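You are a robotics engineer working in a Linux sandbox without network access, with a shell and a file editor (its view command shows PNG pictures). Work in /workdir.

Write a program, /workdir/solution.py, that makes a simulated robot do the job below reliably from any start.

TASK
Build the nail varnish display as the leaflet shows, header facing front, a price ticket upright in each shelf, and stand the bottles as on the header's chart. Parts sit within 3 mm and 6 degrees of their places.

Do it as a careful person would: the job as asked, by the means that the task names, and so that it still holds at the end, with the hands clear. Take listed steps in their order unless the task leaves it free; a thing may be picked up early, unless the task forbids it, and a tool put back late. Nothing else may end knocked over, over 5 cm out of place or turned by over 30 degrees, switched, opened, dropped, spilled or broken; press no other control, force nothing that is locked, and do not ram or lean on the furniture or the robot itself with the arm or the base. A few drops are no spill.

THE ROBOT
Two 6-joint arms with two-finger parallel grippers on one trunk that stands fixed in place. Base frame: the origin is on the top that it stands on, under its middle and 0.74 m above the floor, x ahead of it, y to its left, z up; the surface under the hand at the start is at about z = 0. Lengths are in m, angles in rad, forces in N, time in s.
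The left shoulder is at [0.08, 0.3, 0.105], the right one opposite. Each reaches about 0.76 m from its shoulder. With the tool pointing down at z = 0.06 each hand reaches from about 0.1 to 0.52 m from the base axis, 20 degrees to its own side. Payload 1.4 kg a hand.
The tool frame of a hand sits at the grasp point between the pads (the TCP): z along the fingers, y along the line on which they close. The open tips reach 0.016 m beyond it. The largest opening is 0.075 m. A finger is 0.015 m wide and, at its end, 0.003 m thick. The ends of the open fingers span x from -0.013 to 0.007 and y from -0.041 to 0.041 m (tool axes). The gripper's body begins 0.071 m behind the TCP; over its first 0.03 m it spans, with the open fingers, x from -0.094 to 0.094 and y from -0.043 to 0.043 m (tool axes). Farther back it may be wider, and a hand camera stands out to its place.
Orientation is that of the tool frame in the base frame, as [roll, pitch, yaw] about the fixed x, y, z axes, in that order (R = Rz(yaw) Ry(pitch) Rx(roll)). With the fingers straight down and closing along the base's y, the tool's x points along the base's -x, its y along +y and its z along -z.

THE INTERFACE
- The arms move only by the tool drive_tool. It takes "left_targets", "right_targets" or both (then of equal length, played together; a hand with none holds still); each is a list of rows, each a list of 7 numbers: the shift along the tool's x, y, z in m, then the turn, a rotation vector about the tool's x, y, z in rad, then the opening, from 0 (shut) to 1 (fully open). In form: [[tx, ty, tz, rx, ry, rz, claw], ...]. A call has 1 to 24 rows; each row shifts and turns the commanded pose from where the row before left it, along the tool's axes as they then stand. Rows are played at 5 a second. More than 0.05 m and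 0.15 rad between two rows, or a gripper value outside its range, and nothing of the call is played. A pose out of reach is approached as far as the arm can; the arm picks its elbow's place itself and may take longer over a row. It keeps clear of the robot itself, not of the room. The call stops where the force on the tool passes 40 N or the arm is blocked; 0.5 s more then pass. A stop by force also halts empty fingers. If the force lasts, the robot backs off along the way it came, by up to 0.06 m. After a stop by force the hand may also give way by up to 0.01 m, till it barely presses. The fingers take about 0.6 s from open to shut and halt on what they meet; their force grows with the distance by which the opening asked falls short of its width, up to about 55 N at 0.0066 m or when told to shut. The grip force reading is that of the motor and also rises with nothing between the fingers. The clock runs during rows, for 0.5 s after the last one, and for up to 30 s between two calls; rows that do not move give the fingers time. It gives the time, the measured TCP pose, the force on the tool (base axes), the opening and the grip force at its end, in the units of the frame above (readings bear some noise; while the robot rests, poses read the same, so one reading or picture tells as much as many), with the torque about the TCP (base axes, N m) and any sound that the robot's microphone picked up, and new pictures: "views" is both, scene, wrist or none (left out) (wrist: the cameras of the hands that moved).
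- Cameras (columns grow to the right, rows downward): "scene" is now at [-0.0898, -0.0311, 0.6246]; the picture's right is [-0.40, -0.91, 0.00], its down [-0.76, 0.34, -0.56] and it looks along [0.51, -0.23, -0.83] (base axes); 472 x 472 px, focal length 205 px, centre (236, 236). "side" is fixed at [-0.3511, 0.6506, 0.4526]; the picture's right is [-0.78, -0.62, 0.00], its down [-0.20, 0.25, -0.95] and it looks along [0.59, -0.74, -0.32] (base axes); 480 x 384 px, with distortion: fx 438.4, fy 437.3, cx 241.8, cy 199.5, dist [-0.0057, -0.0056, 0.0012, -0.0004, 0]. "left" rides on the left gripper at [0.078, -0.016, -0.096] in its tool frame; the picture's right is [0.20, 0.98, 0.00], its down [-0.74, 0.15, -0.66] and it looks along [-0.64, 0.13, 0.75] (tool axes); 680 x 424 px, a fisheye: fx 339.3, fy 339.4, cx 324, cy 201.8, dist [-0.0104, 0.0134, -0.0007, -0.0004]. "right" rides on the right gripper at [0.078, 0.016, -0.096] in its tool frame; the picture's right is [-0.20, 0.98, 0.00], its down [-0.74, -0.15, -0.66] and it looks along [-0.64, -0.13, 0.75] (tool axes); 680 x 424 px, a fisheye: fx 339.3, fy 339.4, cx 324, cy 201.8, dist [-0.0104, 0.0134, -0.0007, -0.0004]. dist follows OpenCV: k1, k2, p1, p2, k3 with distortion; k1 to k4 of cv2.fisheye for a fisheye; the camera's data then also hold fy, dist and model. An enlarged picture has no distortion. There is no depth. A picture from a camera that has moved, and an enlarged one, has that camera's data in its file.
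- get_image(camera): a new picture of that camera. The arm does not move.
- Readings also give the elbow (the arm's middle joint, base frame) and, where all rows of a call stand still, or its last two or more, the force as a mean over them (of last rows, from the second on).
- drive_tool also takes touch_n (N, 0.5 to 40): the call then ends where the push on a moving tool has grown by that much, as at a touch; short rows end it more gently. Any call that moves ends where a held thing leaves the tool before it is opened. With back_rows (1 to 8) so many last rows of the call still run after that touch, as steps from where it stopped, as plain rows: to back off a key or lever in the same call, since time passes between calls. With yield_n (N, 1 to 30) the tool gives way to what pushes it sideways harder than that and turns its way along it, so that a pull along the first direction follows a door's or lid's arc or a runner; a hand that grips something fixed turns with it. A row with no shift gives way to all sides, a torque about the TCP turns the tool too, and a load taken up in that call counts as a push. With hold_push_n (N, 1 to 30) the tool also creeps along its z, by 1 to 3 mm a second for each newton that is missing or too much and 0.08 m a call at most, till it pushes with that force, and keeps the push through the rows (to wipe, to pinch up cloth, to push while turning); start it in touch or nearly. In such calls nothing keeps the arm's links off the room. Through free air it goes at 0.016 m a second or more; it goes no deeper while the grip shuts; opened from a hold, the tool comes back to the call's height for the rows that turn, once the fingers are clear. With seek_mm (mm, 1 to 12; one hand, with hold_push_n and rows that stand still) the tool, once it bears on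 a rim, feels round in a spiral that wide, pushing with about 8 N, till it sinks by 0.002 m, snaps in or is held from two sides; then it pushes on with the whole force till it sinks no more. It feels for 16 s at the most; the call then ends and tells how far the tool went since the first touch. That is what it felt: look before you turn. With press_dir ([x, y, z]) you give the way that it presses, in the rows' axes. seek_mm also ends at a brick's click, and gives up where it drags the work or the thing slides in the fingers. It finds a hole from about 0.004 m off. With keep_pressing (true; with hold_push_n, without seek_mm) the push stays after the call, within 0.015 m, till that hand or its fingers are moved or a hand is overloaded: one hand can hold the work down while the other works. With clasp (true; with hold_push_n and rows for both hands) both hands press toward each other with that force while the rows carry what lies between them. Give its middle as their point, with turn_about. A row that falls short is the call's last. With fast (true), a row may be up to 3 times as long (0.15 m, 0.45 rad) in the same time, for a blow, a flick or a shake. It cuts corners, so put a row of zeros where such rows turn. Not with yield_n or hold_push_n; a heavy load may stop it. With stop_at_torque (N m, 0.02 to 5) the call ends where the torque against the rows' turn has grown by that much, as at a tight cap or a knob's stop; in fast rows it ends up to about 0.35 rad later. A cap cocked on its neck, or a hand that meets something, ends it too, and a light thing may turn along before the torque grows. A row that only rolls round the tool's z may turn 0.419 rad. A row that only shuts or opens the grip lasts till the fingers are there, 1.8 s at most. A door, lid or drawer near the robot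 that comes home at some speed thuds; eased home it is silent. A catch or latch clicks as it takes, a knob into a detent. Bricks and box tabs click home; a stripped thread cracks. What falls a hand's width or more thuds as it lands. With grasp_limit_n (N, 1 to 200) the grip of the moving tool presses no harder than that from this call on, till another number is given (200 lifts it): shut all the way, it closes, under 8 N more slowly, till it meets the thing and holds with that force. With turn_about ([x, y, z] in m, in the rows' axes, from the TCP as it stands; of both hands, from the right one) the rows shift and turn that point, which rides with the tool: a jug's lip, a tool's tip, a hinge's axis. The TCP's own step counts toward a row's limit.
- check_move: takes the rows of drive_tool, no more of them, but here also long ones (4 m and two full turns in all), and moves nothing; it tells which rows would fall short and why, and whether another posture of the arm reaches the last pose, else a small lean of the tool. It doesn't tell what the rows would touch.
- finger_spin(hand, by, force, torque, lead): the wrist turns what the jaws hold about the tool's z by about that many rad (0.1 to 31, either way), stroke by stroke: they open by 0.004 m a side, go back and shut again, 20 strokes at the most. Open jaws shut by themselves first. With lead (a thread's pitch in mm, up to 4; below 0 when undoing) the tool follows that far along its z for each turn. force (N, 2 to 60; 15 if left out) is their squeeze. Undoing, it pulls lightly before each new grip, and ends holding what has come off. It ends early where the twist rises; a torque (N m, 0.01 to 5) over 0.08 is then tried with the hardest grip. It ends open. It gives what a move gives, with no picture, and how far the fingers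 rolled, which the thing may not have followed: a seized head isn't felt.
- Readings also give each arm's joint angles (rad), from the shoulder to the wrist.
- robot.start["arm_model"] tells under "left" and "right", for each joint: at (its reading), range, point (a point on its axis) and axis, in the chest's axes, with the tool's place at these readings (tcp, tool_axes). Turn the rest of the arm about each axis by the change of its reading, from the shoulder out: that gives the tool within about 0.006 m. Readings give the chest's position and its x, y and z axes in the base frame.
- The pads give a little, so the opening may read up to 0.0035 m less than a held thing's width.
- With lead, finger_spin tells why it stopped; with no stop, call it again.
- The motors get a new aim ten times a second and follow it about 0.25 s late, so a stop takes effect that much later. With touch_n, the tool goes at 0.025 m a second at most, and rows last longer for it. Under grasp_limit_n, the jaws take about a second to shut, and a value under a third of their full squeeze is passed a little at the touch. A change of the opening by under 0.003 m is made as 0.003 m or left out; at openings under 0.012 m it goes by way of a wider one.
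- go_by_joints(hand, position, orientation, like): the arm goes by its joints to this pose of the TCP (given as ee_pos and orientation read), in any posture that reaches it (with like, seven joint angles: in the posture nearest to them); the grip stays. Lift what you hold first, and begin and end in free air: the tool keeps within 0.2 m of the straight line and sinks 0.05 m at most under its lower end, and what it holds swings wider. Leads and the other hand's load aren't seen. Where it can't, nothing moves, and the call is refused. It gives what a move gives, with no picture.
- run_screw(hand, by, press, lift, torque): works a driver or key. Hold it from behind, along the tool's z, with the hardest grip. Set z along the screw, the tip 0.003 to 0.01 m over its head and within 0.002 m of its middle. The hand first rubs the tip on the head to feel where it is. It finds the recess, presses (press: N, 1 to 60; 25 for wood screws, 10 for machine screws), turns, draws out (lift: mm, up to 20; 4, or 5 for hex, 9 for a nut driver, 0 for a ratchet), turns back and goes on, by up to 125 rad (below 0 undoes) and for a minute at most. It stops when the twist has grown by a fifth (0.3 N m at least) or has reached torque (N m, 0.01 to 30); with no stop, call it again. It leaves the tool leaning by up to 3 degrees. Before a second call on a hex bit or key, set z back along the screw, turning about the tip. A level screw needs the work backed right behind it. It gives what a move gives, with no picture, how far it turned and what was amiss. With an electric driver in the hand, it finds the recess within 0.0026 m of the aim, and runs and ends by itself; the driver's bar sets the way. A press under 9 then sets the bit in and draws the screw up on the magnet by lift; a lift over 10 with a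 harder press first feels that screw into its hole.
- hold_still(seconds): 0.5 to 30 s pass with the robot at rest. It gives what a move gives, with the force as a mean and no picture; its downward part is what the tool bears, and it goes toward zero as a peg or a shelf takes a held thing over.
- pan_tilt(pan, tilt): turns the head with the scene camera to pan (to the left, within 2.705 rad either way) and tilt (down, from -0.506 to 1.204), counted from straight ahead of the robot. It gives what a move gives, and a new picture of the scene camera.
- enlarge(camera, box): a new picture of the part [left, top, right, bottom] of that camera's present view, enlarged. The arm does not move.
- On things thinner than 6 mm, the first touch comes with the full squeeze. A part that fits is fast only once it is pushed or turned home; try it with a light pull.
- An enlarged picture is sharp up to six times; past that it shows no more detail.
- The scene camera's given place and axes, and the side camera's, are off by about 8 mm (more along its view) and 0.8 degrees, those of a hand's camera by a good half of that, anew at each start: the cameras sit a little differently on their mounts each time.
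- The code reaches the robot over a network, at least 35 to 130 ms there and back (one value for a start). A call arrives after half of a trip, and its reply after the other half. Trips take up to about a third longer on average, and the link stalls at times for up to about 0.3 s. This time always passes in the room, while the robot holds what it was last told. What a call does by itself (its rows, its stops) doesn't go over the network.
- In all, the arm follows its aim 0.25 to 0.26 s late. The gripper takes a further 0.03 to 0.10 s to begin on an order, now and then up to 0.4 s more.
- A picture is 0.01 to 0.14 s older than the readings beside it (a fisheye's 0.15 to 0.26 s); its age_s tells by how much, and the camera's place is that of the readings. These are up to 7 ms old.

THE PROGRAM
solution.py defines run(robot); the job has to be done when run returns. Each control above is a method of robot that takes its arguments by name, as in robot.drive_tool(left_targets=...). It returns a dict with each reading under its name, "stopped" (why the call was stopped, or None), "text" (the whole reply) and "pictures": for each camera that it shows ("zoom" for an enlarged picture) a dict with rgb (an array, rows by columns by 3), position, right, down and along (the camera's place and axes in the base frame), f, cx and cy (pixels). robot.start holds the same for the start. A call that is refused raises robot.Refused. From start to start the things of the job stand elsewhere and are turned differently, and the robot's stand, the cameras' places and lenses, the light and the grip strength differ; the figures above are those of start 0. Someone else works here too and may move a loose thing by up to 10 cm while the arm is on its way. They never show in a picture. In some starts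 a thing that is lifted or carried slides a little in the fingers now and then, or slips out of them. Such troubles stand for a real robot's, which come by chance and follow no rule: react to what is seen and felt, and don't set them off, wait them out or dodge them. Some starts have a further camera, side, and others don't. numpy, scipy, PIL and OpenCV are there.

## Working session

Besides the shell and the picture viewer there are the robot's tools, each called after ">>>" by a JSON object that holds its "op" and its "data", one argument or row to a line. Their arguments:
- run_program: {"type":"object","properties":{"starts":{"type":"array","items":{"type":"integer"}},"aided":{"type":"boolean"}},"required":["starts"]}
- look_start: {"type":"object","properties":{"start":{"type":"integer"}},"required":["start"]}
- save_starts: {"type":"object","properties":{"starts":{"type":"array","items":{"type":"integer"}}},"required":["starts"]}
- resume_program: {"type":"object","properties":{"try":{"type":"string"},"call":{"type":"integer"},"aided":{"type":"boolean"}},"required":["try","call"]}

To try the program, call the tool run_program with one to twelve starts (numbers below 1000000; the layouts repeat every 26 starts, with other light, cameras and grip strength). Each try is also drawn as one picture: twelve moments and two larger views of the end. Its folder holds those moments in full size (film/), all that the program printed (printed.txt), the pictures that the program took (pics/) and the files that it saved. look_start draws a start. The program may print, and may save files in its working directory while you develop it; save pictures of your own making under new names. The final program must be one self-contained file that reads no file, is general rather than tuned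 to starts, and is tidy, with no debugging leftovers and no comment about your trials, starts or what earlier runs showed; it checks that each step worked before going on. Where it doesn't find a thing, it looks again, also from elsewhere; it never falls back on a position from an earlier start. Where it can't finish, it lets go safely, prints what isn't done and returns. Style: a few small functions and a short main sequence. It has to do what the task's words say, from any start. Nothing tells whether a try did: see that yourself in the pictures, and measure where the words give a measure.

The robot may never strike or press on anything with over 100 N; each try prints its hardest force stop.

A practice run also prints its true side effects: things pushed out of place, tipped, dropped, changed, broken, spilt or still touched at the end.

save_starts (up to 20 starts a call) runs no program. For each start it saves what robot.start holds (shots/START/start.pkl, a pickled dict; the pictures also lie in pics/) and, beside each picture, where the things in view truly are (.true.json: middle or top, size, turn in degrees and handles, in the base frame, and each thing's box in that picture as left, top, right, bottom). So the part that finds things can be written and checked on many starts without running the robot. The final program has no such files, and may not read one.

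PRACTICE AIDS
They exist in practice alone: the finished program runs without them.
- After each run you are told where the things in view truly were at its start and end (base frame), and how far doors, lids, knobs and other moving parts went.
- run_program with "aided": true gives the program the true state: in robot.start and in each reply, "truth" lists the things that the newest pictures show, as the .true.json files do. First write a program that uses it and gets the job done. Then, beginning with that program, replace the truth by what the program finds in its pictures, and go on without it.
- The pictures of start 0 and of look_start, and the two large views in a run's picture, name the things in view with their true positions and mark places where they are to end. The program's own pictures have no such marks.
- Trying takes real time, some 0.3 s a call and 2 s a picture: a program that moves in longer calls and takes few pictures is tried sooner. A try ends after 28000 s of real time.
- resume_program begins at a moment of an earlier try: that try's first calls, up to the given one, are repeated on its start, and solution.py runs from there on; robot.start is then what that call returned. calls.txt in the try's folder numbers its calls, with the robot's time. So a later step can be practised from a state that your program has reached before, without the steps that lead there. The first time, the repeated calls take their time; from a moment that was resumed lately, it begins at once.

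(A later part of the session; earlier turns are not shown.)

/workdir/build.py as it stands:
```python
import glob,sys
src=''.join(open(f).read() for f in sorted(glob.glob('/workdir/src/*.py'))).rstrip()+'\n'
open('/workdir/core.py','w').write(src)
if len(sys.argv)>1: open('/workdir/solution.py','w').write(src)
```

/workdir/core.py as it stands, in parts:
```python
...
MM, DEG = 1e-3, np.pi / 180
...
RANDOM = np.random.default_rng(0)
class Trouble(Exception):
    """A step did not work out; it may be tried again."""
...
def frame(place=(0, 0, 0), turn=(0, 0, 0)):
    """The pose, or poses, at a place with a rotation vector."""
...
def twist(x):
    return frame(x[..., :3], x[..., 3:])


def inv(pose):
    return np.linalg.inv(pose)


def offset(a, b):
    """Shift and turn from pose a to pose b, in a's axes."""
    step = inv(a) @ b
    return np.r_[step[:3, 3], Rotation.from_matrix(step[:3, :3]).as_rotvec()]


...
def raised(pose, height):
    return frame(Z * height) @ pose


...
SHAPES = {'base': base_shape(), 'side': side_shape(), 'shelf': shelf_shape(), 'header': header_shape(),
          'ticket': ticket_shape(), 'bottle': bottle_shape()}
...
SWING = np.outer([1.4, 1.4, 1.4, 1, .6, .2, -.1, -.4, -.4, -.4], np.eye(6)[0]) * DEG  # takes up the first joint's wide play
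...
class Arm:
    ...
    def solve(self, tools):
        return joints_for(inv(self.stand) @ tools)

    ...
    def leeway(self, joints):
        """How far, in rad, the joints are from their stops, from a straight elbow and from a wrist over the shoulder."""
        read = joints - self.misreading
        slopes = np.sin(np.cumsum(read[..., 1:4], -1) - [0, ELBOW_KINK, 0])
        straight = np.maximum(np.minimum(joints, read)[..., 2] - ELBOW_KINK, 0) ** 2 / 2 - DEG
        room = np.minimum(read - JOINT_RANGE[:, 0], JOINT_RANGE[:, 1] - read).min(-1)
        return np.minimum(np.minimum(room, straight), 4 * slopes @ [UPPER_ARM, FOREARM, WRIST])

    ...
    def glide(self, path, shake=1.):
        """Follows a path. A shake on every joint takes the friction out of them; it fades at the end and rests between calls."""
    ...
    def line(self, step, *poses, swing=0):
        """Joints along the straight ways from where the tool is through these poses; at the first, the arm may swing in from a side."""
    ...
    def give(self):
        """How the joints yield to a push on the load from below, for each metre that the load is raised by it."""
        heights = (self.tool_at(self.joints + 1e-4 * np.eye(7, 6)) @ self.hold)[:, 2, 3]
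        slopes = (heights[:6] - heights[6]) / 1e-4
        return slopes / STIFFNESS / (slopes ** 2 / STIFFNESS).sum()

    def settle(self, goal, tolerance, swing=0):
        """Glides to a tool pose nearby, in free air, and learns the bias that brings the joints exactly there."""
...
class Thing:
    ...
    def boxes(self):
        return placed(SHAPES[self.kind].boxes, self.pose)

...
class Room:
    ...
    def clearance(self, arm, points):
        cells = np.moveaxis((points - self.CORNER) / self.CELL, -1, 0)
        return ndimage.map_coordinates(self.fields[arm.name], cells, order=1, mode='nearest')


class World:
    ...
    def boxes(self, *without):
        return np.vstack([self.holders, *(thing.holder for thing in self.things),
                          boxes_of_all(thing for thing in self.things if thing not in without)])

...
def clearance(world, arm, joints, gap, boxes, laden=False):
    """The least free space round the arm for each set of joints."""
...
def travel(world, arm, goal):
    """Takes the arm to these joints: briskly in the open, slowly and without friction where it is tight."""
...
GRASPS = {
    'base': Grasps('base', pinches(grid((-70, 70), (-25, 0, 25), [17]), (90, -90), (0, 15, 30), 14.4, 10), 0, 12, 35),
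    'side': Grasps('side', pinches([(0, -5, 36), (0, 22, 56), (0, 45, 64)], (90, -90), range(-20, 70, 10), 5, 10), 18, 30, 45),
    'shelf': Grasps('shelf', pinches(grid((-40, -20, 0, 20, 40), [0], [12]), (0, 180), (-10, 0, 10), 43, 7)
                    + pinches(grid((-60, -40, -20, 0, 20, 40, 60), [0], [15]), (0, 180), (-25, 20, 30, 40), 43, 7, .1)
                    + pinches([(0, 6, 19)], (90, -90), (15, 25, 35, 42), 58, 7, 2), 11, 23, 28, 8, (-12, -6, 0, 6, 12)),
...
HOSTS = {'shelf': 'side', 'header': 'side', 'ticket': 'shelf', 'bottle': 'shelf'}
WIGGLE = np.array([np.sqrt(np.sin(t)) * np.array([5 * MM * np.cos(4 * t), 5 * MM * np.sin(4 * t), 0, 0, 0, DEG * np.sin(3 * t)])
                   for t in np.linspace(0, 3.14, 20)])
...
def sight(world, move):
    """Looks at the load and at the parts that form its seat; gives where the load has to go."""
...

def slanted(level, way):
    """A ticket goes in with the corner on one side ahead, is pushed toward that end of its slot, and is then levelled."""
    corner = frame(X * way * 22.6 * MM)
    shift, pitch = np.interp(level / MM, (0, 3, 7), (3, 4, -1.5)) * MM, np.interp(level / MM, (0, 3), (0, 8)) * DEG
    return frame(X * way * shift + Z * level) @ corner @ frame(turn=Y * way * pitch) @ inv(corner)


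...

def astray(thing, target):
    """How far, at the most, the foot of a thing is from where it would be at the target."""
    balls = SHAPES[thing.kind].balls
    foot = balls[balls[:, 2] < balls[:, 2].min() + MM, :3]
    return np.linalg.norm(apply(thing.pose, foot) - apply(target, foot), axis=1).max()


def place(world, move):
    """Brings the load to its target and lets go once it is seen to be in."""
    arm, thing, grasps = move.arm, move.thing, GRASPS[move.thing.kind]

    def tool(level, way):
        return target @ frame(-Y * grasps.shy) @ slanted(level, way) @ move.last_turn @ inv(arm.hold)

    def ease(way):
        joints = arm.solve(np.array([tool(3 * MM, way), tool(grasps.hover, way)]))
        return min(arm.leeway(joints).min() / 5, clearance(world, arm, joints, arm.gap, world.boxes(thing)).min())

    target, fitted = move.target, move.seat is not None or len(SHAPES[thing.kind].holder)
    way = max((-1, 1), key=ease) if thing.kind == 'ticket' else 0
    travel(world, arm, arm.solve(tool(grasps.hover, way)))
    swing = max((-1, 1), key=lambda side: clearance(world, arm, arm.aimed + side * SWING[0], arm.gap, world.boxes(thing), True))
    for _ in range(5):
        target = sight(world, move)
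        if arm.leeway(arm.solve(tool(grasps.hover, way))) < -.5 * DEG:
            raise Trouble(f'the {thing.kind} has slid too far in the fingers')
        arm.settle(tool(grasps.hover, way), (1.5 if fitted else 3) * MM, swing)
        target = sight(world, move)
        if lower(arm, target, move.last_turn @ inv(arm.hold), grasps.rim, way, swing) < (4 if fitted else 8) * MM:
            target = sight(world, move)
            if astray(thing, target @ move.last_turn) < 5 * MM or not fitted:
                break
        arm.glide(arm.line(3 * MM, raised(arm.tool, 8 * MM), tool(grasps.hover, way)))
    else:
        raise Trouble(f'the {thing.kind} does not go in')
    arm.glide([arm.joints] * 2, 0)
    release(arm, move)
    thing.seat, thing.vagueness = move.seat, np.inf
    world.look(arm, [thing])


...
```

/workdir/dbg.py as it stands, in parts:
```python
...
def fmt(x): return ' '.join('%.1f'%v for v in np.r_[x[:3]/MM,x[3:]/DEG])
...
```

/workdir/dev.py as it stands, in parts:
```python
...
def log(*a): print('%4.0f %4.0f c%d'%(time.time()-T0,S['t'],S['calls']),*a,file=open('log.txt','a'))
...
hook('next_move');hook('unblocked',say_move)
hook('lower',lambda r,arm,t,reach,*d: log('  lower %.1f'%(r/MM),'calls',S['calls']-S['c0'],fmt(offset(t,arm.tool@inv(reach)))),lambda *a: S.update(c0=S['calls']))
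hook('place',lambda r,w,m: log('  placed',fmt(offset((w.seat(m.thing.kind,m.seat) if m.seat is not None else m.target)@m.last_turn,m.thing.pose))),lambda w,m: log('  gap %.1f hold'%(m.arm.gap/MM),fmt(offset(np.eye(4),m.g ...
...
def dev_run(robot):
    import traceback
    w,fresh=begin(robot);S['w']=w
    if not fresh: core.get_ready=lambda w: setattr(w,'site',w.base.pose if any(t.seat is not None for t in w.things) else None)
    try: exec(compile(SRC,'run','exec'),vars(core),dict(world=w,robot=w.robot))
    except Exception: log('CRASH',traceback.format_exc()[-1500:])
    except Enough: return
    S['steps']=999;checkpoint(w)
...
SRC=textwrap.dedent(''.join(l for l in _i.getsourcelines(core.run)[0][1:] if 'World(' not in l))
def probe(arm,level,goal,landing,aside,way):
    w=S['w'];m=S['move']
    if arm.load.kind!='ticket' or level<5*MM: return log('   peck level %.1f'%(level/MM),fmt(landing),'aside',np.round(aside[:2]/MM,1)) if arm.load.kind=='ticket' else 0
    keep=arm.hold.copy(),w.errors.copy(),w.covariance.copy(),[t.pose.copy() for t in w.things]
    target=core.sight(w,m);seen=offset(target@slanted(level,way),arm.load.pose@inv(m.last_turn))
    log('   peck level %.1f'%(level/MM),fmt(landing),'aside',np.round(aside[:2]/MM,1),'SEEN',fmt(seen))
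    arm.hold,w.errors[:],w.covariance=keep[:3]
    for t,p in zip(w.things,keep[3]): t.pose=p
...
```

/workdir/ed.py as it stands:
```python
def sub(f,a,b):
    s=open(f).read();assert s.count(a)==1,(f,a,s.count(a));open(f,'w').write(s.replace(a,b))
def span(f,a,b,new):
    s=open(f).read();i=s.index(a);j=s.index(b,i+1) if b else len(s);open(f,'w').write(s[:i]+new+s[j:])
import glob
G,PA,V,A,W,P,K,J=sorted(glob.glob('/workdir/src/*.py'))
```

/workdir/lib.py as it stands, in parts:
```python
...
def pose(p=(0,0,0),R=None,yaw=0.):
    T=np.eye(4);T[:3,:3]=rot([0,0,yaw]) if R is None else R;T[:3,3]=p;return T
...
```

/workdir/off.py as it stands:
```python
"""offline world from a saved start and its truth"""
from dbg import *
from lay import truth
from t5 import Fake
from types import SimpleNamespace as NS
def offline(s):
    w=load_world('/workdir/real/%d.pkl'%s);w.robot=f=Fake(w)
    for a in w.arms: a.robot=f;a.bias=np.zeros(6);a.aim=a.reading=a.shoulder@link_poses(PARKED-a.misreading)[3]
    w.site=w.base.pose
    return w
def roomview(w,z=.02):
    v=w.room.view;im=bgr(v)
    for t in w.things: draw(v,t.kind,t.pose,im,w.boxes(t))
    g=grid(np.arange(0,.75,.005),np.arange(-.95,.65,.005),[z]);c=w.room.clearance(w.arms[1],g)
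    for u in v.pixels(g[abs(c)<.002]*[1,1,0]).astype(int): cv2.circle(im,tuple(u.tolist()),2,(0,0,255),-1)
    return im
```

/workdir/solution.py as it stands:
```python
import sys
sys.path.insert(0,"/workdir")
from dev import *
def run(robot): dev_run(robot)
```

```bash
cd /workdir; grep -v ' look ' runs/037*/log.txt | cut -c1-170
```

```text
   1    0 c498 RESUME runs/030_start205/w498.pkl
   2    0 c498 CHECKPOINT
   7    0 c498 CHECKPOINT
   7    0 c498 MOVE ticket 1 right 1.7 (408 -323 5 y107) -> (348 2 64 y10) pad(0 0 26) w2 tilt 15
  31  817 c518   gap 1.2 hold 1.7 0.1 0.5 -0.0 -0.7 -0.2
  76  847 c534    peck level 2.0 0.0 0.5 1.2 0.1 -3.0 0.0 aside [0. 0.]
  90  853 c537    peck level 8.8 -0.0 3.6 -2.9 0.8 6.3 -0.1 aside [0. 0.] SEEN -1.8 3.6 -2.2 0.6 6.7 -0.1
 113  864 c542    peck level 8.4 -0.0 1.7 -2.7 0.7 6.7 -0.2 aside [-0.2 -2.3] SEEN -4.6 1.6 -1.6 0.6 7.1 -0.1
 135  876 c546    peck level 1.8 0.0 -1.0 -2.1 0.3 4.0 -0.1 aside [ 0.3 -3. ]
 135  876 c546   lower 1.8 calls 16 -0.1 -1.0 1.8 0.3 -0.8 -0.0
 145  883 c554   placed -1.1 -0.3 -0.8 -0.1 -0.3 0.2
 145  883 c554 CHECKPOINT
 146  883 c554 MOVE ticket 2 right 2.1 (412 -322 4 y106) -> (356 -44 36 y10) pad(0 0 26) w2 tilt 0
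 151  890 c559 TROUBLE in grab the ticket is not where it was
 155  896 c562 TEXT taken
 161  896 c570 survey missing []
 174  912 c579 err ba(-13,-5) si(-13,-7) si(-14,-4) sh(-15,-6) sh(-14,-5) sh(-13,-5) he(-12,-5) ti(-11,-6) ti(34,3) ti(-13,-12) bo(-19,-10) bo(-15,-3) bo(-15,-4) bo(-15,-
 174  912 c579 scene error -14.0 0.9 -7.3 -0.2 1.0 0.5
 174  912 c579 MOVE ticket 2 right 1.4 (463 -309 6 y107) -> (356 -44 36 y10) pad(0 0 26) w2 tilt 15
 181  921 c586 TROUBLE in grab the ticket is not where it was
 181  921 c586 MOVE ticket 2 right 1.7 (462 -306 6 y107) -> (356 -44 36 y10) pad(0 0 26) w2 tilt 0
 195  943 c599   settle 6 -0.1 0.7 3.9 -0.8 -0.0 -0.1 bias [ 0.5  0.3 -0.4  0.2  0.   0.1]
 204  952 c606   gap 1.2 hold -0.8 0.3 1.0 0.1 -0.0 -0.1
 247  983 c623    peck level 7.7 -0.0 -1.3 0.8 0.4 -0.5 -0.2 aside [0. 0.] SEEN -2.6 -2.6 1.3 0.3 -0.2 -0.3
 259  991 c627    peck level 0.9 0.0 0.0 2.5 0.1 -5.8 -0.2 aside [0.1 0.8]
 273  996 c630    peck level 7.9 -0.0 2.3 -3.0 0.7 6.7 -0.2 aside [0.1 0.8] SEEN 0.2 2.1 -2.9 0.7 6.7 -0.1
 299 1009 c636    peck level 3.1 0.0 -2.6 -3.6 0.4 7.0 -0.2 aside [-0.1 -1.3]
 332 1024 c645    peck level 7.6 -0.0 0.6 -2.9 0.8 6.7 -0.1 aside [-0.1 -1. ] SEEN -0.6 2.9 -3.0 0.7 7.0 -0.1
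 332 1024 c645   lower 7.6 calls 27 -0.4 0.6 7.6 0.8 -1.3 -0.0
 370 1052 c659    peck level 0.2 0.0 0.9 3.6 0.1 -7.7 -0.1 aside [0. 0.]
 382 1057 c662    peck level 8.1 -0.0 1.0 -2.8 0.7 6.5 -0.3 aside [0. 0.] SEEN -3.4 1.8 -1.6 0.6 6.8 -0.2
 403 1069 c667    peck level 7.9 -0.0 0.8 -2.6 0.6 6.8 -0.2 aside [-0.4 -0.3] SEEN -4.5 1.9 -1.0 0.5 7.0 -0.1
 427 1082 c674    peck level 7.9 -0.0 0.9 -2.8 0.4 6.7 -0.3 aside [-0.6 -0.6] SEEN -2.9 1.0 -1.4 0.4 6.9 0.2
 449 1095 c681    peck level 7.9 -0.0 0.7 -2.6 0.3 6.4 -0.1 aside [-0.3 -0.9] SEEN -3.5 0.5 -1.6 0.2 6.7 0.3
 449 1095 c681   lower 7.9 calls 26 -2.2 0.7 7.9 0.3 -1.6 -0.1
 480 1118 c693    peck level 1.0 0.0 0.6 2.7 0.1 -5.8 -0.1 aside [0. 0.]
 494 1124 c695    peck level 2.4 0.0 1.6 -2.9 -0.0 5.1 0.3 aside [0. 0.]
 511 1130 c699   lower 1.9 calls 10 1.4 0.9 1.9 -0.1 -7.2 0.4
 553 1158 c715    peck level 8.0 -0.0 -0.6 0.8 0.4 -0.8 -0.0 aside [0. 0.] SEEN -2.1 -2.9 1.1 0.1 -0.4 -0.4
 566 1166 c720    peck level 7.8 -0.0 -0.6 0.8 0.4 -0.8 -0.0 aside [0.1 0.2] SEEN -1.4 -2.5 1.1 0.2 -0.5 -0.4
 580 1174 c725    peck level 7.6 0.0 0.9 0.8 0.5 -0.9 0.1 aside [0.5 0.2] SEEN 0.9 -1.5 1.2 0.3 -0.6 -0.3
 593 1182 c730    peck level 7.5 -0.0 1.3 0.8 0.5 -0.9 0.0 aside [0.1 0.3] SEEN -0.4 -0.8 1.4 0.3 -0.5 -0.3
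 593 1182 c730   lower 11.3 calls 20 0.3 1.3 11.3 0.5 -8.9 0.0
 620 1199 c741    peck level 7.7 -0.0 0.7 0.8 0.5 -0.9 0.0 aside [0. 0.] SEEN -3.5 0.6 1.4 0.4 -0.9 -0.1
 635 1208 c746    peck level 7.7 -0.0 -0.6 0.8 0.3 -0.8 0.1 aside [ 0.3 -0.5] SEEN -1.8 -1.0 1.2 0.2 -0.7 -0.1
 650 1216 c751    peck level 7.6 -0.0 -0.7 0.8 0.3 -0.8 -0.1 aside [ 1.1 -0.8] SEEN -1.9 -1.2 1.4 0.3 -0.6 -0.2
 665 1224 c756    peck level 7.3 -0.0 -1.0 0.8 0.4 -0.8 0.0 aside [ 1.9 -1.3] SEEN -0.4 -1.2 1.2 0.3 -0.6 -0.1
 665 1224 c756   lower 11.2 calls 20 0.8 -1.0 11.2 0.4 -8.8 0.0
 671 1227 c758 TROUBLE in place the ticket does not go in
 672 1227 c759   gap 1.2 hold -0.0 0.0 0.0 0.0 0.0 -0.0
 696 1246 c768   settle 6 2.5 -1.4 2.3 0.2 0.3 -0.0 bias [ 0.5  0.2 -1.2  0.5  0.1  0.4]
 710 1254 c774    peck level 8.3 -0.0 -1.4 0.8 0.6 -0.7 0.0 aside [0. 0.] SEEN -3.3 -3.1 1.1 0.4 -0.4 -0.4
 722 1262 c778    peck level 1.9 0.0 1.9 1.4 0.3 -3.6 0.0 aside [0.1 0.5]
 737 1267 c781    peck level 5.7 -0.0 1.1 -3.1 -0.2 6.8 0.0 aside [0.1 0.5] SEEN -0.2 0.4 -2.7 -0.2 6.6 -0.1
 773 1284 c790    peck level 8.3 -0.0 2.2 -2.5 0.5 6.7 0.1 aside [-0.7 -0.5] SEEN -4.2 3.1 -1.5 0.4 6.7 0.0
 797 1296 c795    peck level 8.4 -0.0 1.1 -2.5 0.5 6.6 -0.1 aside [-0.9 -1. ] SEEN -4.5 2.2 -1.7 0.5 6.6 -0.2
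 797 1296 c795   lower 8.4 calls 26 -3.5 1.1 8.4 0.5 -1.4 -0.1
 838 1324 c809    peck level 0.8 0.0 1.2 2.8 0.3 -6.4 0.1 aside [0. 0.]
 852 1330 c812    peck level 8.1 -0.0 1.4 -2.4 0.5 6.9 -0.0 aside [0. 0.] SEEN -5.9 1.7 -1.0 0.4 6.8 -0.0
 874 1342 c816    peck level 2.9 0.0 0.8 -3.6 0.2 6.8 -0.1 aside [ 0.  -0.6]
 910 1356 c825    peck level 8.1 -0.0 1.5 -2.4 0.7 6.8 -0.1 aside [-0.9 -1.1] SEEN -6.0 1.8 -1.4 0.6 6.7 -0.2
 933 1368 c830    peck level 8.1 -0.0 -1.8 -2.4 0.4 6.8 0.0 aside [-1.9 -2.4] SEEN -6.5 -1.6 -1.3 0.3 6.9 -0.1
 933 1368 c830   lower 8.1 calls 25 -3.7 -1.8 8.1 0.4 -1.2 0.0
 962 1386 c840    peck level 0.9 0.0 0.5 2.6 0.1 -6.0 -0.1 aside [0. 0.]
 977 1391 c843    peck level 8.3 -0.0 2.8 -2.9 0.6 6.5 -0.1 aside [0. 0.] SEEN -1.5 2.5 -2.4 0.5 6.6 -0.3
1001 1403 c848    peck level 8.1 -0.0 1.6 -2.7 0.5 6.3 0.0 aside [-0.6 -1.2] SEEN -3.1 1.8 -1.7 0.5 6.4 0.2
1025 1414 c853    peck level 8.2 -0.0 3.0 -2.7 0.5 6.3 -0.1 aside [-1.1 -2. ] SEEN -2.5 3.6 -2.1 0.6 6.4 -0.1
1049 1426 c857    peck level 4.4 0.0 -1.1 -3.4 0.2 6.3 -0.1 aside [-1.1 -3. ]
1069 1433 c861   lower 3.7 calls 25 0.5 -0.9 3.7 -0.0 -9.1 0.2
1112 1460 c876    peck level -1.1 0.0 0.8 3.7 0.1 -8.5 0.1 aside [0. 0.]
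1125 1466 c879    peck level 9.1 -0.0 3.7 -2.6 1.0 6.5 -0.1 aside [0. 0.] SEEN -5.4 5.7 -1.4 0.9 6.5 -0.5
1155 1479 c885    peck level 3.9 0.0 1.0 -3.3 0.3 6.8 0.0 aside [-0.1 -1.7]
1174 1486 c889   lower 2.0 calls 17 0.0 -0.3 2.0 -0.3 -8.2 0.4
1217 1514 c904    peck level 0.1 0.0 1.3 3.2 0.3 -7.4 -0.1 aside [0. 0.]
1230 1519 c907    peck level 6.8 0.0 0.7 -3.2 0.2 6.2 -0.2 aside [0. 0.] SEEN 0.3 1.1 -3.3 0.0 5.5 -0.1
1266 1536 c916    peck level 12.0 0.0 -0.8 -3.2 0.3 5.7 -0.1 aside [-0.1 -0.5] SEEN 1.2 -1.5 -3.1 0.1 5.4 -0.4
1289 1548 c921    peck level 11.8 -0.0 0.1 -2.8 -0.0 6.3 -0.0 aside [-0.3 -0.4] SEEN -1.3 -0.4 -2.7 -0.5 5.1 0.0
1316 1561 c928    peck level 11.9 -0.0 -0.9 -3.0 0.1 6.5 0.1 aside [ 0.  -1.3] SEEN -1.0 -1.3 -2.9 -0.1 6.3 -0.1
1316 1561 c928   lower 11.9 calls 28 0.5 -0.9 11.9 0.1 -1.5 0.1
1323 1566 c930 TROUBLE in place the ticket does not go in
1324 1566 c931   gap 1.2 hold 0.0 0.0 0.0 -0.0 -0.0 0.0
1365 1597 c948    peck level 7.6 -0.0 -1.8 0.8 -0.6 0.2 0.0 aside [0. 0.] SEEN -4.4 -1.4 0.8 -0.4 0.8 0.0
1376 1605 c953    peck level 6.5 -0.0 -0.8 0.7 -0.4 0.2 0.2 aside [0.3 0.6] SEEN -4.9 -0.6 0.8 -0.3 0.9 0.2
1392 1618 c959    peck level -0.8 -0.0 2.0 0.0 0.4 -0.8 0.1 aside [0.3 0.6]
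1392 1618 c959   lower -0.8 calls 16 -3.1 2.0 -0.8 0.4 -0.8 0.1
1401 1624 c967   placed -3.1 2.6 -0.0 0.1 0.1 -0.1
1401 1624 c967 MOVE ticket 2 right 1.6 (460 -310 6 y106) -> (356 -44 36 y10) pad(10 0 26) w2 tilt 15
1415 1646 c982   settle 6 -2.9 2.0 -1.3 -0.5 -0.1 0.2 bias [ 0.4  0.8 -0.6  0.3  0.1  0.3]
1422 1650 c987   gap 1.2 hold 0.5 -0.5 -1.9 -0.1 0.7 -0.0
1466 1682 c1004    peck level 7.5 0.0 -0.4 0.8 0.1 -0.2 0.2 aside [0. 0.] SEEN 2.1 -0.6 1.5 -0.1 -0.5 0.2
1479 1690 c1009    peck level 7.8 0.0 0.1 0.8 0.3 -0.5 -0.2 aside [0.  0.2] SEEN 4.2 -0.5 1.4 0.1 -1.0 -0.6
1492 1698 c1014    peck level 7.8 0.0 -0.5 0.8 0.3 -0.4 0.0 aside [-0.2  0.2] SEEN 4.2 -0.6 1.1 -0.0 -1.4 -0.6
1504 1706 c1019    peck level 7.7 0.0 -1.1 0.8 0.2 -0.4 0.0 aside [ 0.  -0.7] SEEN 2.4 -0.4 1.2 0.3 -0.3 -0.0
1504 1706 c1019   lower 11.1 calls 20 2.7 -1.1 11.1 0.2 7.6 -0.0
1531 1728 c1032    peck level 8.6 0.0 1.0 0.8 0.4 -0.5 0.0 aside [0. 0.] SEEN 5.7 0.6 1.9 -0.3 -1.3 -0.3
1541 1736 c1037    peck level 8.5 0.0 0.2 0.8 0.2 -0.4 0.1 aside [ 0.4 -0.4] SEEN 6.5 -0.6 1.0 0.0 -1.4 -0.4
1553 1744 c1042    peck level 8.6 0.0 -1.7 0.8 0.1 -0.3 -0.1 aside [ 0.5 -1.1] SEEN 3.2 -0.8 0.4 0.9 1.4 -0.1
1566 1753 c1047    peck level 7.8 0.0 0.8 0.8 -0.2 0.4 0.1 aside [0.9 0.1] SEEN 4.2 0.4 1.4 -0.7 -1.2 -0.3
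1566 1753 c1047   lower 11.2 calls 20 2.5 0.8 11.2 -0.2 8.4 0.1
1598 1780 c1062    peck level 7.0 0.0 0.2 0.8 0.4 -0.7 -0.0 aside [0. 0.] SEEN 3.9 0.3 1.6 0.3 -0.6 0.1
1618 1795 c1071    peck level 8.3 0.0 0.1 0.8 0.4 -0.7 -0.0 aside [-0.1 -0.5] SEEN 6.0 -0.4 1.2 -0.2 -1.8 -0.6
1627 1803 c1076    peck level 9.3 0.0 1.0 0.8 0.4 -0.9 -0.0 aside [ 0.5 -0.4] SEEN 4.4 1.3 1.5 0.1 -0.6 -0.1
1636 1811 c1081    peck level 7.1 0.0 0.0 0.8 0.4 -0.4 0.1 aside [ 1.  -0.5] SEEN 5.7 0.8 0.9 0.5 0.4 0.0
1636 1811 c1081   lower 10.1 calls 24 5.3 0.0 10.1 0.4 7.6 0.0
1668 1838 c1096    peck level 8.2 0.0 -0.2 0.8 0.1 -0.2 0.1 aside [0. 0.] SEEN 4.4 0.1 1.4 -0.1 -0.6 0.2
1681 1846 c1101    peck level 8.6 0.0 0.3 0.8 0.0 -0.1 -0.0 aside [ 0.2 -0.2] SEEN 1.4 2.4 1.4 -0.2 -0.6 0.2
1695 1854 c1106    peck level 8.6 0.0 0.1 0.8 0.2 -0.4 0.0 aside [-0.4 -0.6] SEEN 3.7 2.0 1.3 0.0 -1.0 0.1
1707 1863 c1111    peck level 6.8 0.0 -0.8 0.8 0.0 -0.4 -0.1 aside [-0.6 -1.7] SEEN 2.7 0.3 0.9 -0.3 -1.2 -0.4
1728 1876 c1117    peck level -1.4 -0.0 -1.0 0.0 0.4 0.9 0.2 aside [-0.6 -1.7]
1728 1876 c1117   lower -1.4 calls 26 0.8 -1.0 -1.4 0.4 0.9 0.2
1736 1882 c1125   placed 0.0 2.0 -0.2 0.4 -0.4 -179.9
1736 1882 c1125 CHECKPOINT
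```

```bash
cd /workdir
cat > e1.py <<'E'
from ed import *
span(K,"def slanted(level, way):","def astray(",'''def slanted(way):
    """A ticket goes in with the corner on one side ahead, and is then pushed toward that end of its slot."""
    corner = frame(X * way * 22.6 * MM)
    return corner @ frame(turn=Y * way * 8 * DEG) @ inv(corner)


def lower(world, move, way, swing):
    """Feels the load down into its seat; gives how high it stays. Where it is held up it is wiggled, or else aimed anew."""
    def tool(level, wiggle=0):
        return target @ frame(X * push + Z * level) @ twist(aside + wiggle) @ turn @ inv(arm.hold)

    def miss():
        return offset(target, arm.tool @ arm.hold @ inv(turn))

    arm, rim, turn, target = move.arm, GRASPS[move.thing.kind].rim, slanted(way) @ move.last_turn, sight(world, move)
    top, aside, misses = rim + 4 * MM, np.zeros(6), 0
    while top > PRESSED and misses < 5:
        goal, push = max(min(top, rim + MM) - 8 * MM, PRESSED), way * (-3 if top > rim else 5) * MM
        arm.glide(arm.line(2 * MM, *map(tool, (top, goal, goal, goal)), swing=swing * int(top > rim)))
        landing, enough = miss() * [way == 0, 1, 1, 0, 0, 0], max(goal, -MM) + 3.2 * MM
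        probe(arm, goal, miss(), aside, way)
        if landing[2] > enough:
            target = sight(world, move)
            probe(arm, goal, miss(), aside, way)
            if not way or landing[2] < rim - 4 * MM:
                arm.glide(arm.solve(tool(landing[2], WIGGLE)) - 6 * MM * arm.give())
        if min(landing[2], miss()[2]) <= enough:
            top = goal
        else:
            top, misses = max(landing[2], rim * (landing[2] > rim - 10 * MM)) + 5 * MM, misses + 1
            aside[:2] = np.clip(aside[:2] - landing[:2] / 2 + RANDOM.normal(0, .15 * MM * misses, 2), -3 * MM, 3 * MM)
    return miss()[2]


''')
span(K,"def place(world, move):","    arm.glide([arm.joints] * 2, 0)",'''def place(world, move):
    """Brings the load to its target and lets go once it is seen to be in."""
    arm, thing, grasps = move.arm, move.thing, GRASPS[move.thing.kind]

    def tool(level, way):
        return target @ frame(Z * level - Y * grasps.shy) @ slanted(way) @ move.last_turn @ inv(arm.hold)

    def ease(way):
        joints = arm.solve(np.array([tool(0, way), tool(grasps.hover, way)]))
        return min(arm.leeway(joints).min() / 5, clearance(world, arm, joints, arm.gap, world.boxes(thing)).min())

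    target, fitted = move.target, move.seat is not None or len(SHAPES[thing.kind].holder)
    way = max((-1, 1), key=ease) if thing.kind == 'ticket' else 0
    travel(world, arm, arm.solve(tool(grasps.hover, way)))
    swing = max((-1, 1), key=lambda side: clearance(world, arm, arm.aimed + side * SWING[0], arm.gap, world.boxes(thing), True))
    for _ in range(4):
        target = sight(world, move)
        if arm.leeway(arm.solve(tool(grasps.hover, way))) < -.5 * DEG:
            raise Trouble(f'the {thing.kind} has slid too far in the fingers')
        arm.settle(tool(grasps.hover, way), (1.5 if fitted else 3) * MM, swing)
        if lower(world, move, way, swing) < (4 if fitted else 8) * MM:
            target = sight(world, move)
            if astray(thing, target @ slanted(way) @ move.last_turn) < 5 * MM or not fitted:
                break
        arm.glide(arm.line(3 * MM, raised(arm.tool, 8 * MM), tool(grasps.hover, way)))
    else:
        raise Trouble(f'the {thing.kind} does not go in')
''')
sub(K,"WIGGLE = np.array(","PRESSED = -3 * MM  # the level to which a part is pushed into its seat\nWIGGLE = np.array(")
span('dev.py',"def probe(",None,'''def probe(arm,goal,landing,aside,way):
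    log('   peck goal %.0f'%(goal/MM),fmt(landing),'aside',np.round(aside[:2]/MM,1),'way',way)
core.probe=probe
''')
sub('dev.py',"lambda r,arm,t,reach,*d: log('  lower %.1f'%(r/MM),'calls',S['calls']-S['c0'],fmt(offset(t,arm.tool@inv(reach))))","lambda r,*d: log('  lower %.1f'%(r/MM),'calls',S['calls']-S['c0'])")
E
python3 e1.py && python3 build.py && grep -n "lower\|slanted" dry.py off.py | head
```

```text
(no output)
```

>>> {"op": "resume_program", "data": {
  "try": "030_start205",
  "call": 498,
  "aided": true
}}

```text
start 205: the program ran to its end; ended at 1135 s after 216 calls; force stops 0; side effects: none; picture: runs/038_start205/film.png
truly, at the start (base frame, m): black display base middle [0.356, 0.031, 0.013], turned 11.0 degrees; purple stepped side middle [0.422, -0.16, 0.062], turned -102.0 degrees; purple stepped side middle [0.411, -0.215, 0.062], turned -102.0 degrees; white shelf bar middle [0.143, 0.005, 0.008], turned 129.0 degrees; white shelf bar middle [0.245, 0.252, 0.008], turned 81.0 degrees; white shelf bar middle [0.614, 0.059, 0.008], turned -80.0 degrees; pink header card middle [0.49, 0.229, 0.074], turned -91.0 degrees; yellow price ticket middle [0.379, -0.328, 0.023], turned -72.0 degrees; yellow price ticket middle [0.426, -0.313, 0.023], turned -72.0 degrees; yellow price ticket middle [0.474, -0.298, 0.023], turned -72.0 degrees; red nail varnish middle [0.284, -0.26, 0.033], turned -93.0 degrees; pink nail varnish middle [0.18, -0.191, 0.033], turned -126.0 degrees; orange nail varnish middle [0.205, -0.398, 0.033], turned 136.0 degrees; yellow nail varnish middle [0.284, -0.114, 0.033], turned 37.0 degrees; green nail varnish middle [0.159, -0.108, 0.033], turned -73.0 degrees; teal nail varnish middle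 [0.286, -0.317, 0.033], turned -92.0 degrees
truly, at the end (base frame, m): black display base middle [0.356, 0.032, 0.013], turned 11.0 degrees; purple stepped side middle [0.425, 0.045, 0.063], turned 11.0 degrees; purple stepped side middle [0.288, 0.019, 0.063], turned 11.0 degrees; white shelf bar middle [0.368, -0.023, 0.039], turned 11.0 degrees; white shelf bar middle [0.358, 0.022, 0.067], turned 10.0 degrees; white shelf bar middle [0.35, 0.068, 0.095], turned 11.0 degrees; pink header card middle [0.344, 0.1, 0.159], turned 11.0 degrees; yellow price ticket middle [0.352, 0.051, 0.109], turned 11.0 degrees; yellow price ticket middle [0.36, 0.006, 0.081], turned 10.0 degrees; yellow price ticket middle [0.371, -0.036, 0.053], turned 11.0 degrees; red nail varnish middle [0.284, -0.26, 0.033], turned -93.0 degrees; pink nail varnish middle [0.18, -0.191, 0.033], turned -126.0 degrees; orange nail varnish middle [0.205, -0.398, 0.033], turned 136.0 degrees; yellow nail varnish middle [0.284, -0.114, 0.033], turned 37.0 degrees; green nail varnish middle [0.159, -0.108, 0.033], turned -73.0 degrees; purple nail varnish middle [0.295, -0.183, 0.033], turned -92.0 degrees
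```

```bash
cd /workdir; grep -v ' look ' runs/038*/log.txt | cut -c1-130
```

```text
   0    0 c498 RESUME runs/030_start205/w498.pkl
   1    0 c498 CHECKPOINT
   7    0 c498 CHECKPOINT
   7    0 c498 MOVE ticket 1 right 1.7 (408 -323 5 y107) -> (348 2 64 y10) pad(0 0 26) w2 tilt 15
  32  818 c518   gap 1.2 hold 1.7 0.3 -0.5 0.0 -1.3 -0.1
  62  842 c529   settle 6 1.3 0.5 3.6 0.1 0.4 -0.2 bias [ 0.4  0.1 -0.9  0.2 -0.1  0.3]
  73  850 c534    peck goal 3 2.1 0.4 5.7 0.1 -0.1 0.1 aside [0. 0.] way -1
  80  854 c536    peck goal -3 -0.5 1.5 -1.4 0.2 -0.5 -0.1 aside [0. 0.] way -1
  80  854 c536   lower -1.4 calls 7
  90  861 c544   placed -1.0 -0.4 -1.5 -0.1 -0.2 -0.6
  90  861 c544 CHECKPOINT
  90  861 c544 MOVE ticket 2 right 2.1 (412 -322 4 y106) -> (356 -44 36 y10) pad(0 0 26) w2 tilt 0
  96  868 c549 TROUBLE in grab the ticket is not where it was
  99  874 c552 TEXT taken
 106  874 c560 survey missing []
 116  889 c566 err ba(-13,-5) si(-13,-7) si(-14,-4) sh(-15,-6) sh(-14,-5) sh(-13,-5) he(-12,-5) ti(-11,-6) ti(33,5) ti(-14,-10) bo
 116  889 c566 scene error -12.5 0.3 -7.0 -0.2 0.9 0.4
 116  889 c566 MOVE ticket 2 right 2.0 (462 -307 6 y106) -> (356 -44 36 y10) pad(0 0 26) w2 tilt 15
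 136  916 c586   gap 1.2 hold 2.9 0.2 0.9 0.1 -1.1 -0.0
 178  947 c602    peck goal 3 -3.7 -0.3 3.0 -0.0 0.0 -0.2 aside [0. 0.] way 1
 185  952 c604    peck goal -3 5.8 1.7 7.0 0.6 -1.0 -0.0 aside [0. 0.] way 1
 186  952 c605    peck goal -3 5.5 2.6 7.0 0.5 -0.9 0.2 aside [0. 0.] way 1
 199  960 c609    peck goal 3 -2.5 -1.1 7.3 0.2 -0.6 0.0 aside [-0.2 -0.7] way 1
 200  960 c610    peck goal 3 -2.0 -1.5 7.2 0.1 -0.6 -0.1 aside [-0.2 -0.7] way 1
 212  968 c614    peck goal 3 -3.3 -0.2 7.4 0.2 -0.5 -0.2 aside [-0.1 -0.1] way 1
 213  968 c615    peck goal 3 -2.3 -0.1 7.0 0.0 -1.6 0.0 aside [-0.1 -0.1] way 1
 223  976 c619    peck goal 3 -3.9 -0.2 6.4 0.1 -0.3 -0.2 aside [-0.2 -0.3] way 1
 225  976 c620    peck goal 3 -4.3 -0.6 6.7 -0.0 -0.1 -0.3 aside [-0.2 -0.3] way 1
 235  984 c624    peck goal 3 -6.3 -1.0 2.3 -0.0 0.1 -0.2 aside [-1.3  0.4] way 1
 243  988 c626    peck goal -3 2.1 1.4 7.0 0.6 -1.1 -0.1 aside [-1.3  0.4] way 1
 244  988 c627    peck goal -3 2.5 1.6 7.3 0.5 -1.5 -0.4 aside [-1.3  0.4] way 1
 244  988 c627   lower 7.3 calls 30
 272 1008 c636   settle 6 1.8 -1.5 3.6 0.2 0.5 -0.0 bias [ 0.2  0.1 -1.   0.7  0.1  0.2]
 285 1015 c641    peck goal 3 -4.8 0.4 1.8 -0.3 0.5 -0.1 aside [0. 0.] way 1
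 292 1020 c643    peck goal -3 5.3 1.4 6.2 0.3 -0.8 -0.0 aside [0. 0.] way 1
 293 1020 c644    peck goal -3 7.4 -0.0 6.8 -0.5 -2.4 -0.2 aside [0. 0.] way 1
 309 1028 c648    peck goal 3 -4.5 -2.0 7.7 0.0 -0.1 -0.2 aside [-0.2 -0.5] way 1
 311 1028 c649    peck goal 3 -4.2 -2.7 7.6 -0.1 -0.7 -0.2 aside [-0.2 -0.5] way 1
 323 1036 c653    peck goal 3 -3.2 0.1 5.4 -0.1 0.0 -0.1 aside [0.3 0.3] way 1
 332 1040 c655    peck goal -3 6.2 0.8 7.3 0.5 -1.2 0.1 aside [0.3 0.3] way 1
 333 1040 c656    peck goal -3 6.4 0.4 7.6 0.5 -1.2 0.1 aside [0.3 0.3] way 1
 350 1048 c660    peck goal 3 0.1 1.8 8.4 0.1 -0.5 0.0 aside [0.8 0.4] way 1
 352 1048 c661    peck goal 3 0.6 1.4 7.8 0.2 -0.7 -0.2 aside [0.8 0.4] way 1
 365 1056 c665    peck goal 3 -2.9 -1.5 2.3 -0.2 0.4 0.0 aside [ 1.1 -1.3] way 1
 374 1060 c667    peck goal -3 5.3 0.7 7.3 0.3 -0.8 0.1 aside [ 1.1 -1.3] way 1
 376 1060 c668    peck goal -3 4.2 1.7 7.7 0.3 -0.6 0.1 aside [ 1.1 -1.3] way 1
 376 1060 c668   lower 7.7 calls 32
 410 1083 c680    peck goal 3 -3.4 0.3 4.3 0.2 0.0 0.1 aside [0. 0.] way 1
 419 1087 c682    peck goal -3 5.1 1.6 7.3 0.5 -0.8 -0.1 aside [0. 0.] way 1
 420 1087 c683    peck goal -3 5.0 1.8 7.9 0.6 -0.5 -0.0 aside [0. 0.] way 1
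 436 1095 c687    peck goal 3 -3.0 -1.2 8.1 0.4 -0.4 -0.1 aside [ 0.2 -0.7] way 1
 438 1095 c688    peck goal 3 -2.8 -1.7 8.0 0.4 -0.4 -0.1 aside [ 0.2 -0.7] way 1
 449 1103 c692    peck goal 3 -4.0 0.5 3.0 0.0 0.0 -0.0 aside [-0.   0.1] way 1
 457 1107 c694    peck goal -3 6.5 1.8 7.6 0.5 -0.9 0.2 aside [-0.   0.1] way 1
 459 1107 c695    peck goal -3 6.6 1.7 7.8 0.4 -1.1 0.2 aside [-0.   0.1] way 1
 476 1116 c699    peck goal 3 -3.3 -3.5 8.4 0.1 -0.2 -0.2 aside [-0.3 -2.1] way 1
 478 1116 c700    peck goal 3 -3.5 -1.9 8.5 0.1 -0.7 0.0 aside [-0.3 -2.1] way 1
 492 1124 c704    peck goal 3 -3.4 -0.3 2.3 0.2 0.0 -0.2 aside [-0.4 -0.4] way 1
 500 1128 c706    peck goal -3 1.9 0.2 2.1 0.2 -0.2 0.2 aside [-0.4 -0.4] way 1
 500 1128 c706   lower 2.1 calls 31
 511 1135 c714   placed -0.3 1.6 -0.3 -0.4 -0.2 -0.1
 511 1135 c714 CHECKPOINT
```

```bash
cd /workdir && cat > e1.py <<'E'
from ed import *
sub(K,'''"""A ticket goes in with the corner on one side ahead, and is then pushed toward that end of its slot."""
    corner = frame(X * way * 22.6 * MM)
    return corner @ frame(turn=Y * way * 8 * DEG) @ inv(corner)
''','''"""A ticket goes in with the corner on one side ahead; it drops level when it is let go."""
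    return frame(X * way * 21.6 * MM, Y * way * 8 * DEG) @ frame(-X * way * 22.6 * MM)
''')
sub(K,"target @ frame(X * push + Z * level) @ twist(aside + wiggle)","target @ frame(Z * level) @ twist(aside + wiggle)")
sub(K,'''        goal, push = max(min(top, rim + MM) - 8 * MM, PRESSED), way * (-3 if top > rim else 5) * MM
        arm.glide(arm.line(2 * MM, *map(tool, (top, goal, goal, goal)), swing=swing * int(top > rim)))
        landing, enough = miss() * [way == 0, 1, 1, 0, 0, 0], max(goal, -MM) + 3.2 * MM
''','''        goal = max(min(top, rim) - 8 * MM, PRESSED)
        arm.glide(arm.line(2 * MM, *map(tool, [top] * lifting + [goal] * 3), swing=swing * int(top > rim)))
        landing, enough = miss(), max(goal, -MM) + 3.2 * MM
''')
sub(K,"top, aside, misses = rim + 4 * MM, np.zeros(6), 0","top, lifting, aside, misses = rim + 4 * MM, True, np.zeros(6), 0")
sub(K,'''        if min(landing[2], miss()[2]) <= enough:
            top = goal
        else:
''','''        top, lifting = goal, min(landing[2], miss()[2]) > enough
        if lifting:
''')
E
python3 e1.py && python3 build.py && sed -n '/^def slanted/,/^def astray/p' src/7_skills.py
```

```text
def slanted(way):
    """A ticket goes in with the corner on one side ahead; it drops level when it is let go."""
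    return frame(X * way * 21.6 * MM, Y * way * 8 * DEG) @ frame(-X * way * 22.6 * MM)


def lower(world, move, way, swing):
    """Feels the load down into its seat; gives how high it stays. Where it is held up it is wiggled, or else aimed anew."""
    def tool(level, wiggle=0):
        return target @ frame(Z * level) @ twist(aside + wiggle) @ turn @ inv(arm.hold)

    def miss():
        return offset(target, arm.tool @ arm.hold @ inv(turn))

    arm, rim, turn, target = move.arm, GRASPS[move.thing.kind].rim, slanted(way) @ move.last_turn, sight(world, move)
    top, lifting, aside, misses = rim + 4 * MM, True, np.zeros(6), 0
    while top > PRESSED and misses < 5:
        goal = max(min(top, rim) - 8 * MM, PRESSED)
        arm.glide(arm.line(2 * MM, *map(tool, [top] * lifting + [goal] * 3), swing=swing * int(top > rim)))
        landing, enough = miss(), max(goal, -MM) + 3.2 * MM
        probe(arm, goal, miss(), aside, way)
        if landing[2] > enough:
            target = sight(world, move)
            probe(arm, goal, miss(), aside, way)
            if not way or landing[2] < rim - 4 * MM:
                arm.glide(arm.solve(tool(landing[2], WIGGLE)) - 6 * MM * arm.give())
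        top, lifting = goal, min(landing[2], miss()[2]) > enough
        if lifting:
            top, misses = max(landing[2], rim * (landing[2] > rim - 10 * MM)) + 5 * MM, misses + 1
            aside[:2] = np.clip(aside[:2] - landing[:2] / 2 + RANDOM.normal(0, .15 * MM * misses, 2), -3 * MM, 3 * MM)
    return miss()[2]


def astray(thing, target):
```

>>> {"op": "resume_program", "data": {
  "try": "030_start205",
  "call": 498,
  "aided": true
}}

```text
start 205: the program ran to its end; ended at 845 s after 35 calls; force stops 0; side effects: price ticket is still touched; picture: runs/039_start205/film.png
truly, at the start (base frame, m): black display base middle [0.356, 0.031, 0.013], turned 11.0 degrees; purple stepped side middle [0.422, -0.16, 0.062], turned -102.0 degrees; purple stepped side middle [0.411, -0.215, 0.062], turned -102.0 degrees; white shelf bar middle [0.143, 0.005, 0.008], turned 129.0 degrees; white shelf bar middle [0.245, 0.252, 0.008], turned 81.0 degrees; white shelf bar middle [0.614, 0.059, 0.008], turned -80.0 degrees; pink header card middle [0.49, 0.229, 0.074], turned -91.0 degrees; yellow price ticket middle [0.379, -0.328, 0.023], turned -72.0 degrees; yellow price ticket middle [0.426, -0.313, 0.023], turned -72.0 degrees; yellow price ticket middle [0.474, -0.298, 0.023], turned -72.0 degrees; red nail varnish middle [0.284, -0.26, 0.033], turned -93.0 degrees; pink nail varnish middle [0.18, -0.191, 0.033], turned -126.0 degrees; orange nail varnish middle [0.205, -0.398, 0.033], turned 136.0 degrees; yellow nail varnish middle [0.284, -0.114, 0.033], turned 37.0 degrees; green nail varnish middle [0.159, -0.108, 0.033], turned -73.0 degrees; teal nail varnish middle [0.286, -0.317, 0.033], turned -92.0 degrees
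truly, at the end (base frame, m): black display base middle [0.356, 0.032, 0.013], turned 11.0 degrees; purple stepped side middle [0.425, 0.045, 0.063], turned 11.0 degrees; purple stepped side middle [0.288, 0.019, 0.063], turned 11.0 degrees; white shelf bar middle [0.367, -0.023, 0.039], turned 11.0 degrees; white shelf bar middle [0.358, 0.022, 0.067], turned 11.0 degrees; white shelf bar middle [0.349, 0.068, 0.095], turned 11.0 degrees; pink header card middle [0.343, 0.1, 0.159], turned 11.0 degrees; yellow price ticket middle [0.351, 0.052, 0.109], turned 11.0 degrees; yellow price ticket middle [0.359, 0.004, 0.094], turned 10.0 degrees; yellow price ticket middle [0.48, -0.296, 0.022], turned -73.0 degrees; red nail varnish middle [0.284, -0.26, 0.033], turned -93.0 degrees; pink nail varnish middle [0.18, -0.191, 0.033], turned -126.0 degrees; yellow nail varnish middle [0.284, -0.114, 0.033], turned 37.0 degrees; green nail varnish middle [0.159, -0.108, 0.033], turned -73.0 degrees; teal nail varnish middle [0.286, -0.317, 0.033], turned -92.0 degrees; purple nail varnish middle [0.295, -0.183, 0.033], turned -92.0 degrees
```

```bash
cd /workdir; grep -v ' look ' runs/039*/log.txt | cut -c1-130
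```

```text
   0    0 c498 RESUME runs/030_start205/w498.pkl
   1    0 c498 CHECKPOINT
   7    0 c498 CHECKPOINT
   7    0 c498 MOVE ticket 1 right 1.7 (408 -323 5 y107) -> (348 2 64 y10) pad(0 0 26) w2 tilt 15
  29  818 c518   gap 1.2 hold 0.8 0.5 -0.8 0.1 -0.6 -0.3
  65  844 c532    peck goal 2 0.4 -1.3 8.7 0.4 -0.6 -0.1 aside [0. 0.] way -1
  66  844 c533    peck goal 2 0.9 -2.8 9.4 0.4 -0.5 -0.3 aside [0. 0.] way -1
  66  844 c533 CRASH   File "/workdir/dev.py", line 98, in dev_run
    try: exec(compile(SRC,'run','exec'),vars(core),dict(world=w,robot=w.robot))
         ~~~~^^^^^^^^^^^^^^^^^^^^^^^^^^^^^^^^^^^^^^^^^^^^^^^^^^^^^^^^^^^^^^^^^^
  File "run", line 5, in <module>
    in the robot's base frame; the parts' drawings are in mm.
            ^^^^^^^^^^^^^^^^^^^^^^^^^^^^^^^^^^^^^^^
  File "/workdir/dev.py", line 55, in g
    try: r=f(*a,**k)
           ~^^^^^^^^
  File "/workdir/core.py", line 1755, in persist
    if step(world, *details):
       ~~~~^^^^^^^^^^^^^^^^^
  File "/workdir/core.py", line 1781, in fill_seat
    carry(world, next_move(world, things, world.seat(kind, number), number))
    ~~~~~^^^^^^^^^^^^^^^^^^^^^^^^^^^^^^^^^^^^^^^^^^^^^^^^^^^^^^^^^^^^^^^^^^^
  File "/workdir/dev.py", line 55, in g
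    try: r=f(*a,**k)
           ~^^^^^^^^
  File "/workdir/core.py", line 1652, in carry
    return place(world, move)
  File "/workdir/dev.py", line 55, in g
    try: r=f(*a,**k)
           ~^^^^^^^^
  File "/workdir/core.py", line 1614, in place
    if lower(world, move, way, swing) < (4 if fitted else 8) * MM:
       ~~~~~^^^^^^^^^^^^^^^^^^^^^^^^^
  File "/workdir/dev.py", line 55, in g
    try: r=f(*a,**k)
           ~^^^^^^^^
  File "/workdir/core.py", line 1572, in lower
    arm.glide(arm.line(2 * MM, *map(tool, [top] * lifting + [goal] * 3), swing=swing * int(top > rim)))
                                          ~~~~~~^~~~~~~~~
TypeError: can't multiply sequence by non-int of type 'numpy.bool'

  66  844 c533 CHECKPOINT
```

```bash
cd /workdir && cat > e1.py <<'E'
from ed import *
sub(K,"top, lifting = goal, min(landing[2], miss()[2]) > enough","top, lifting = goal, bool(min(landing[2], miss()[2]) > enough)")
E
python3 e1.py && python3 build.py && cat > exp4.py <<'E'
from dev import *
_lower=core.lower
def many(w,m,way,swing):
    for k in range(5):
        _lower(w,m,way,swing);arm=m.arm;t=core.sight(w,m)
        log('   seen',fmt(offset(t,m.thing.pose@inv(slanted(way)@m.last_turn))),'astray %.1f'%(astray(m.thing,t@slanted(way)@m.last_turn)/MM))
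        g=t@frame(Z*22*MM)@slanted(way)@m.last_turn@inv(arm.hold)
        arm.glide(arm.line(3*MM,raised(arm.tool,8*MM),g));arm.settle(g,1.5*MM,swing)
    return _lower(w,m,way,swing)
core.lower=many
def run(robot): dev_run(robot)
E
printf 'import sys\nsys.path.insert(0,"/workdir")\nfrom exp4 import run\n' > solution.py
```

```text
(no output)
```

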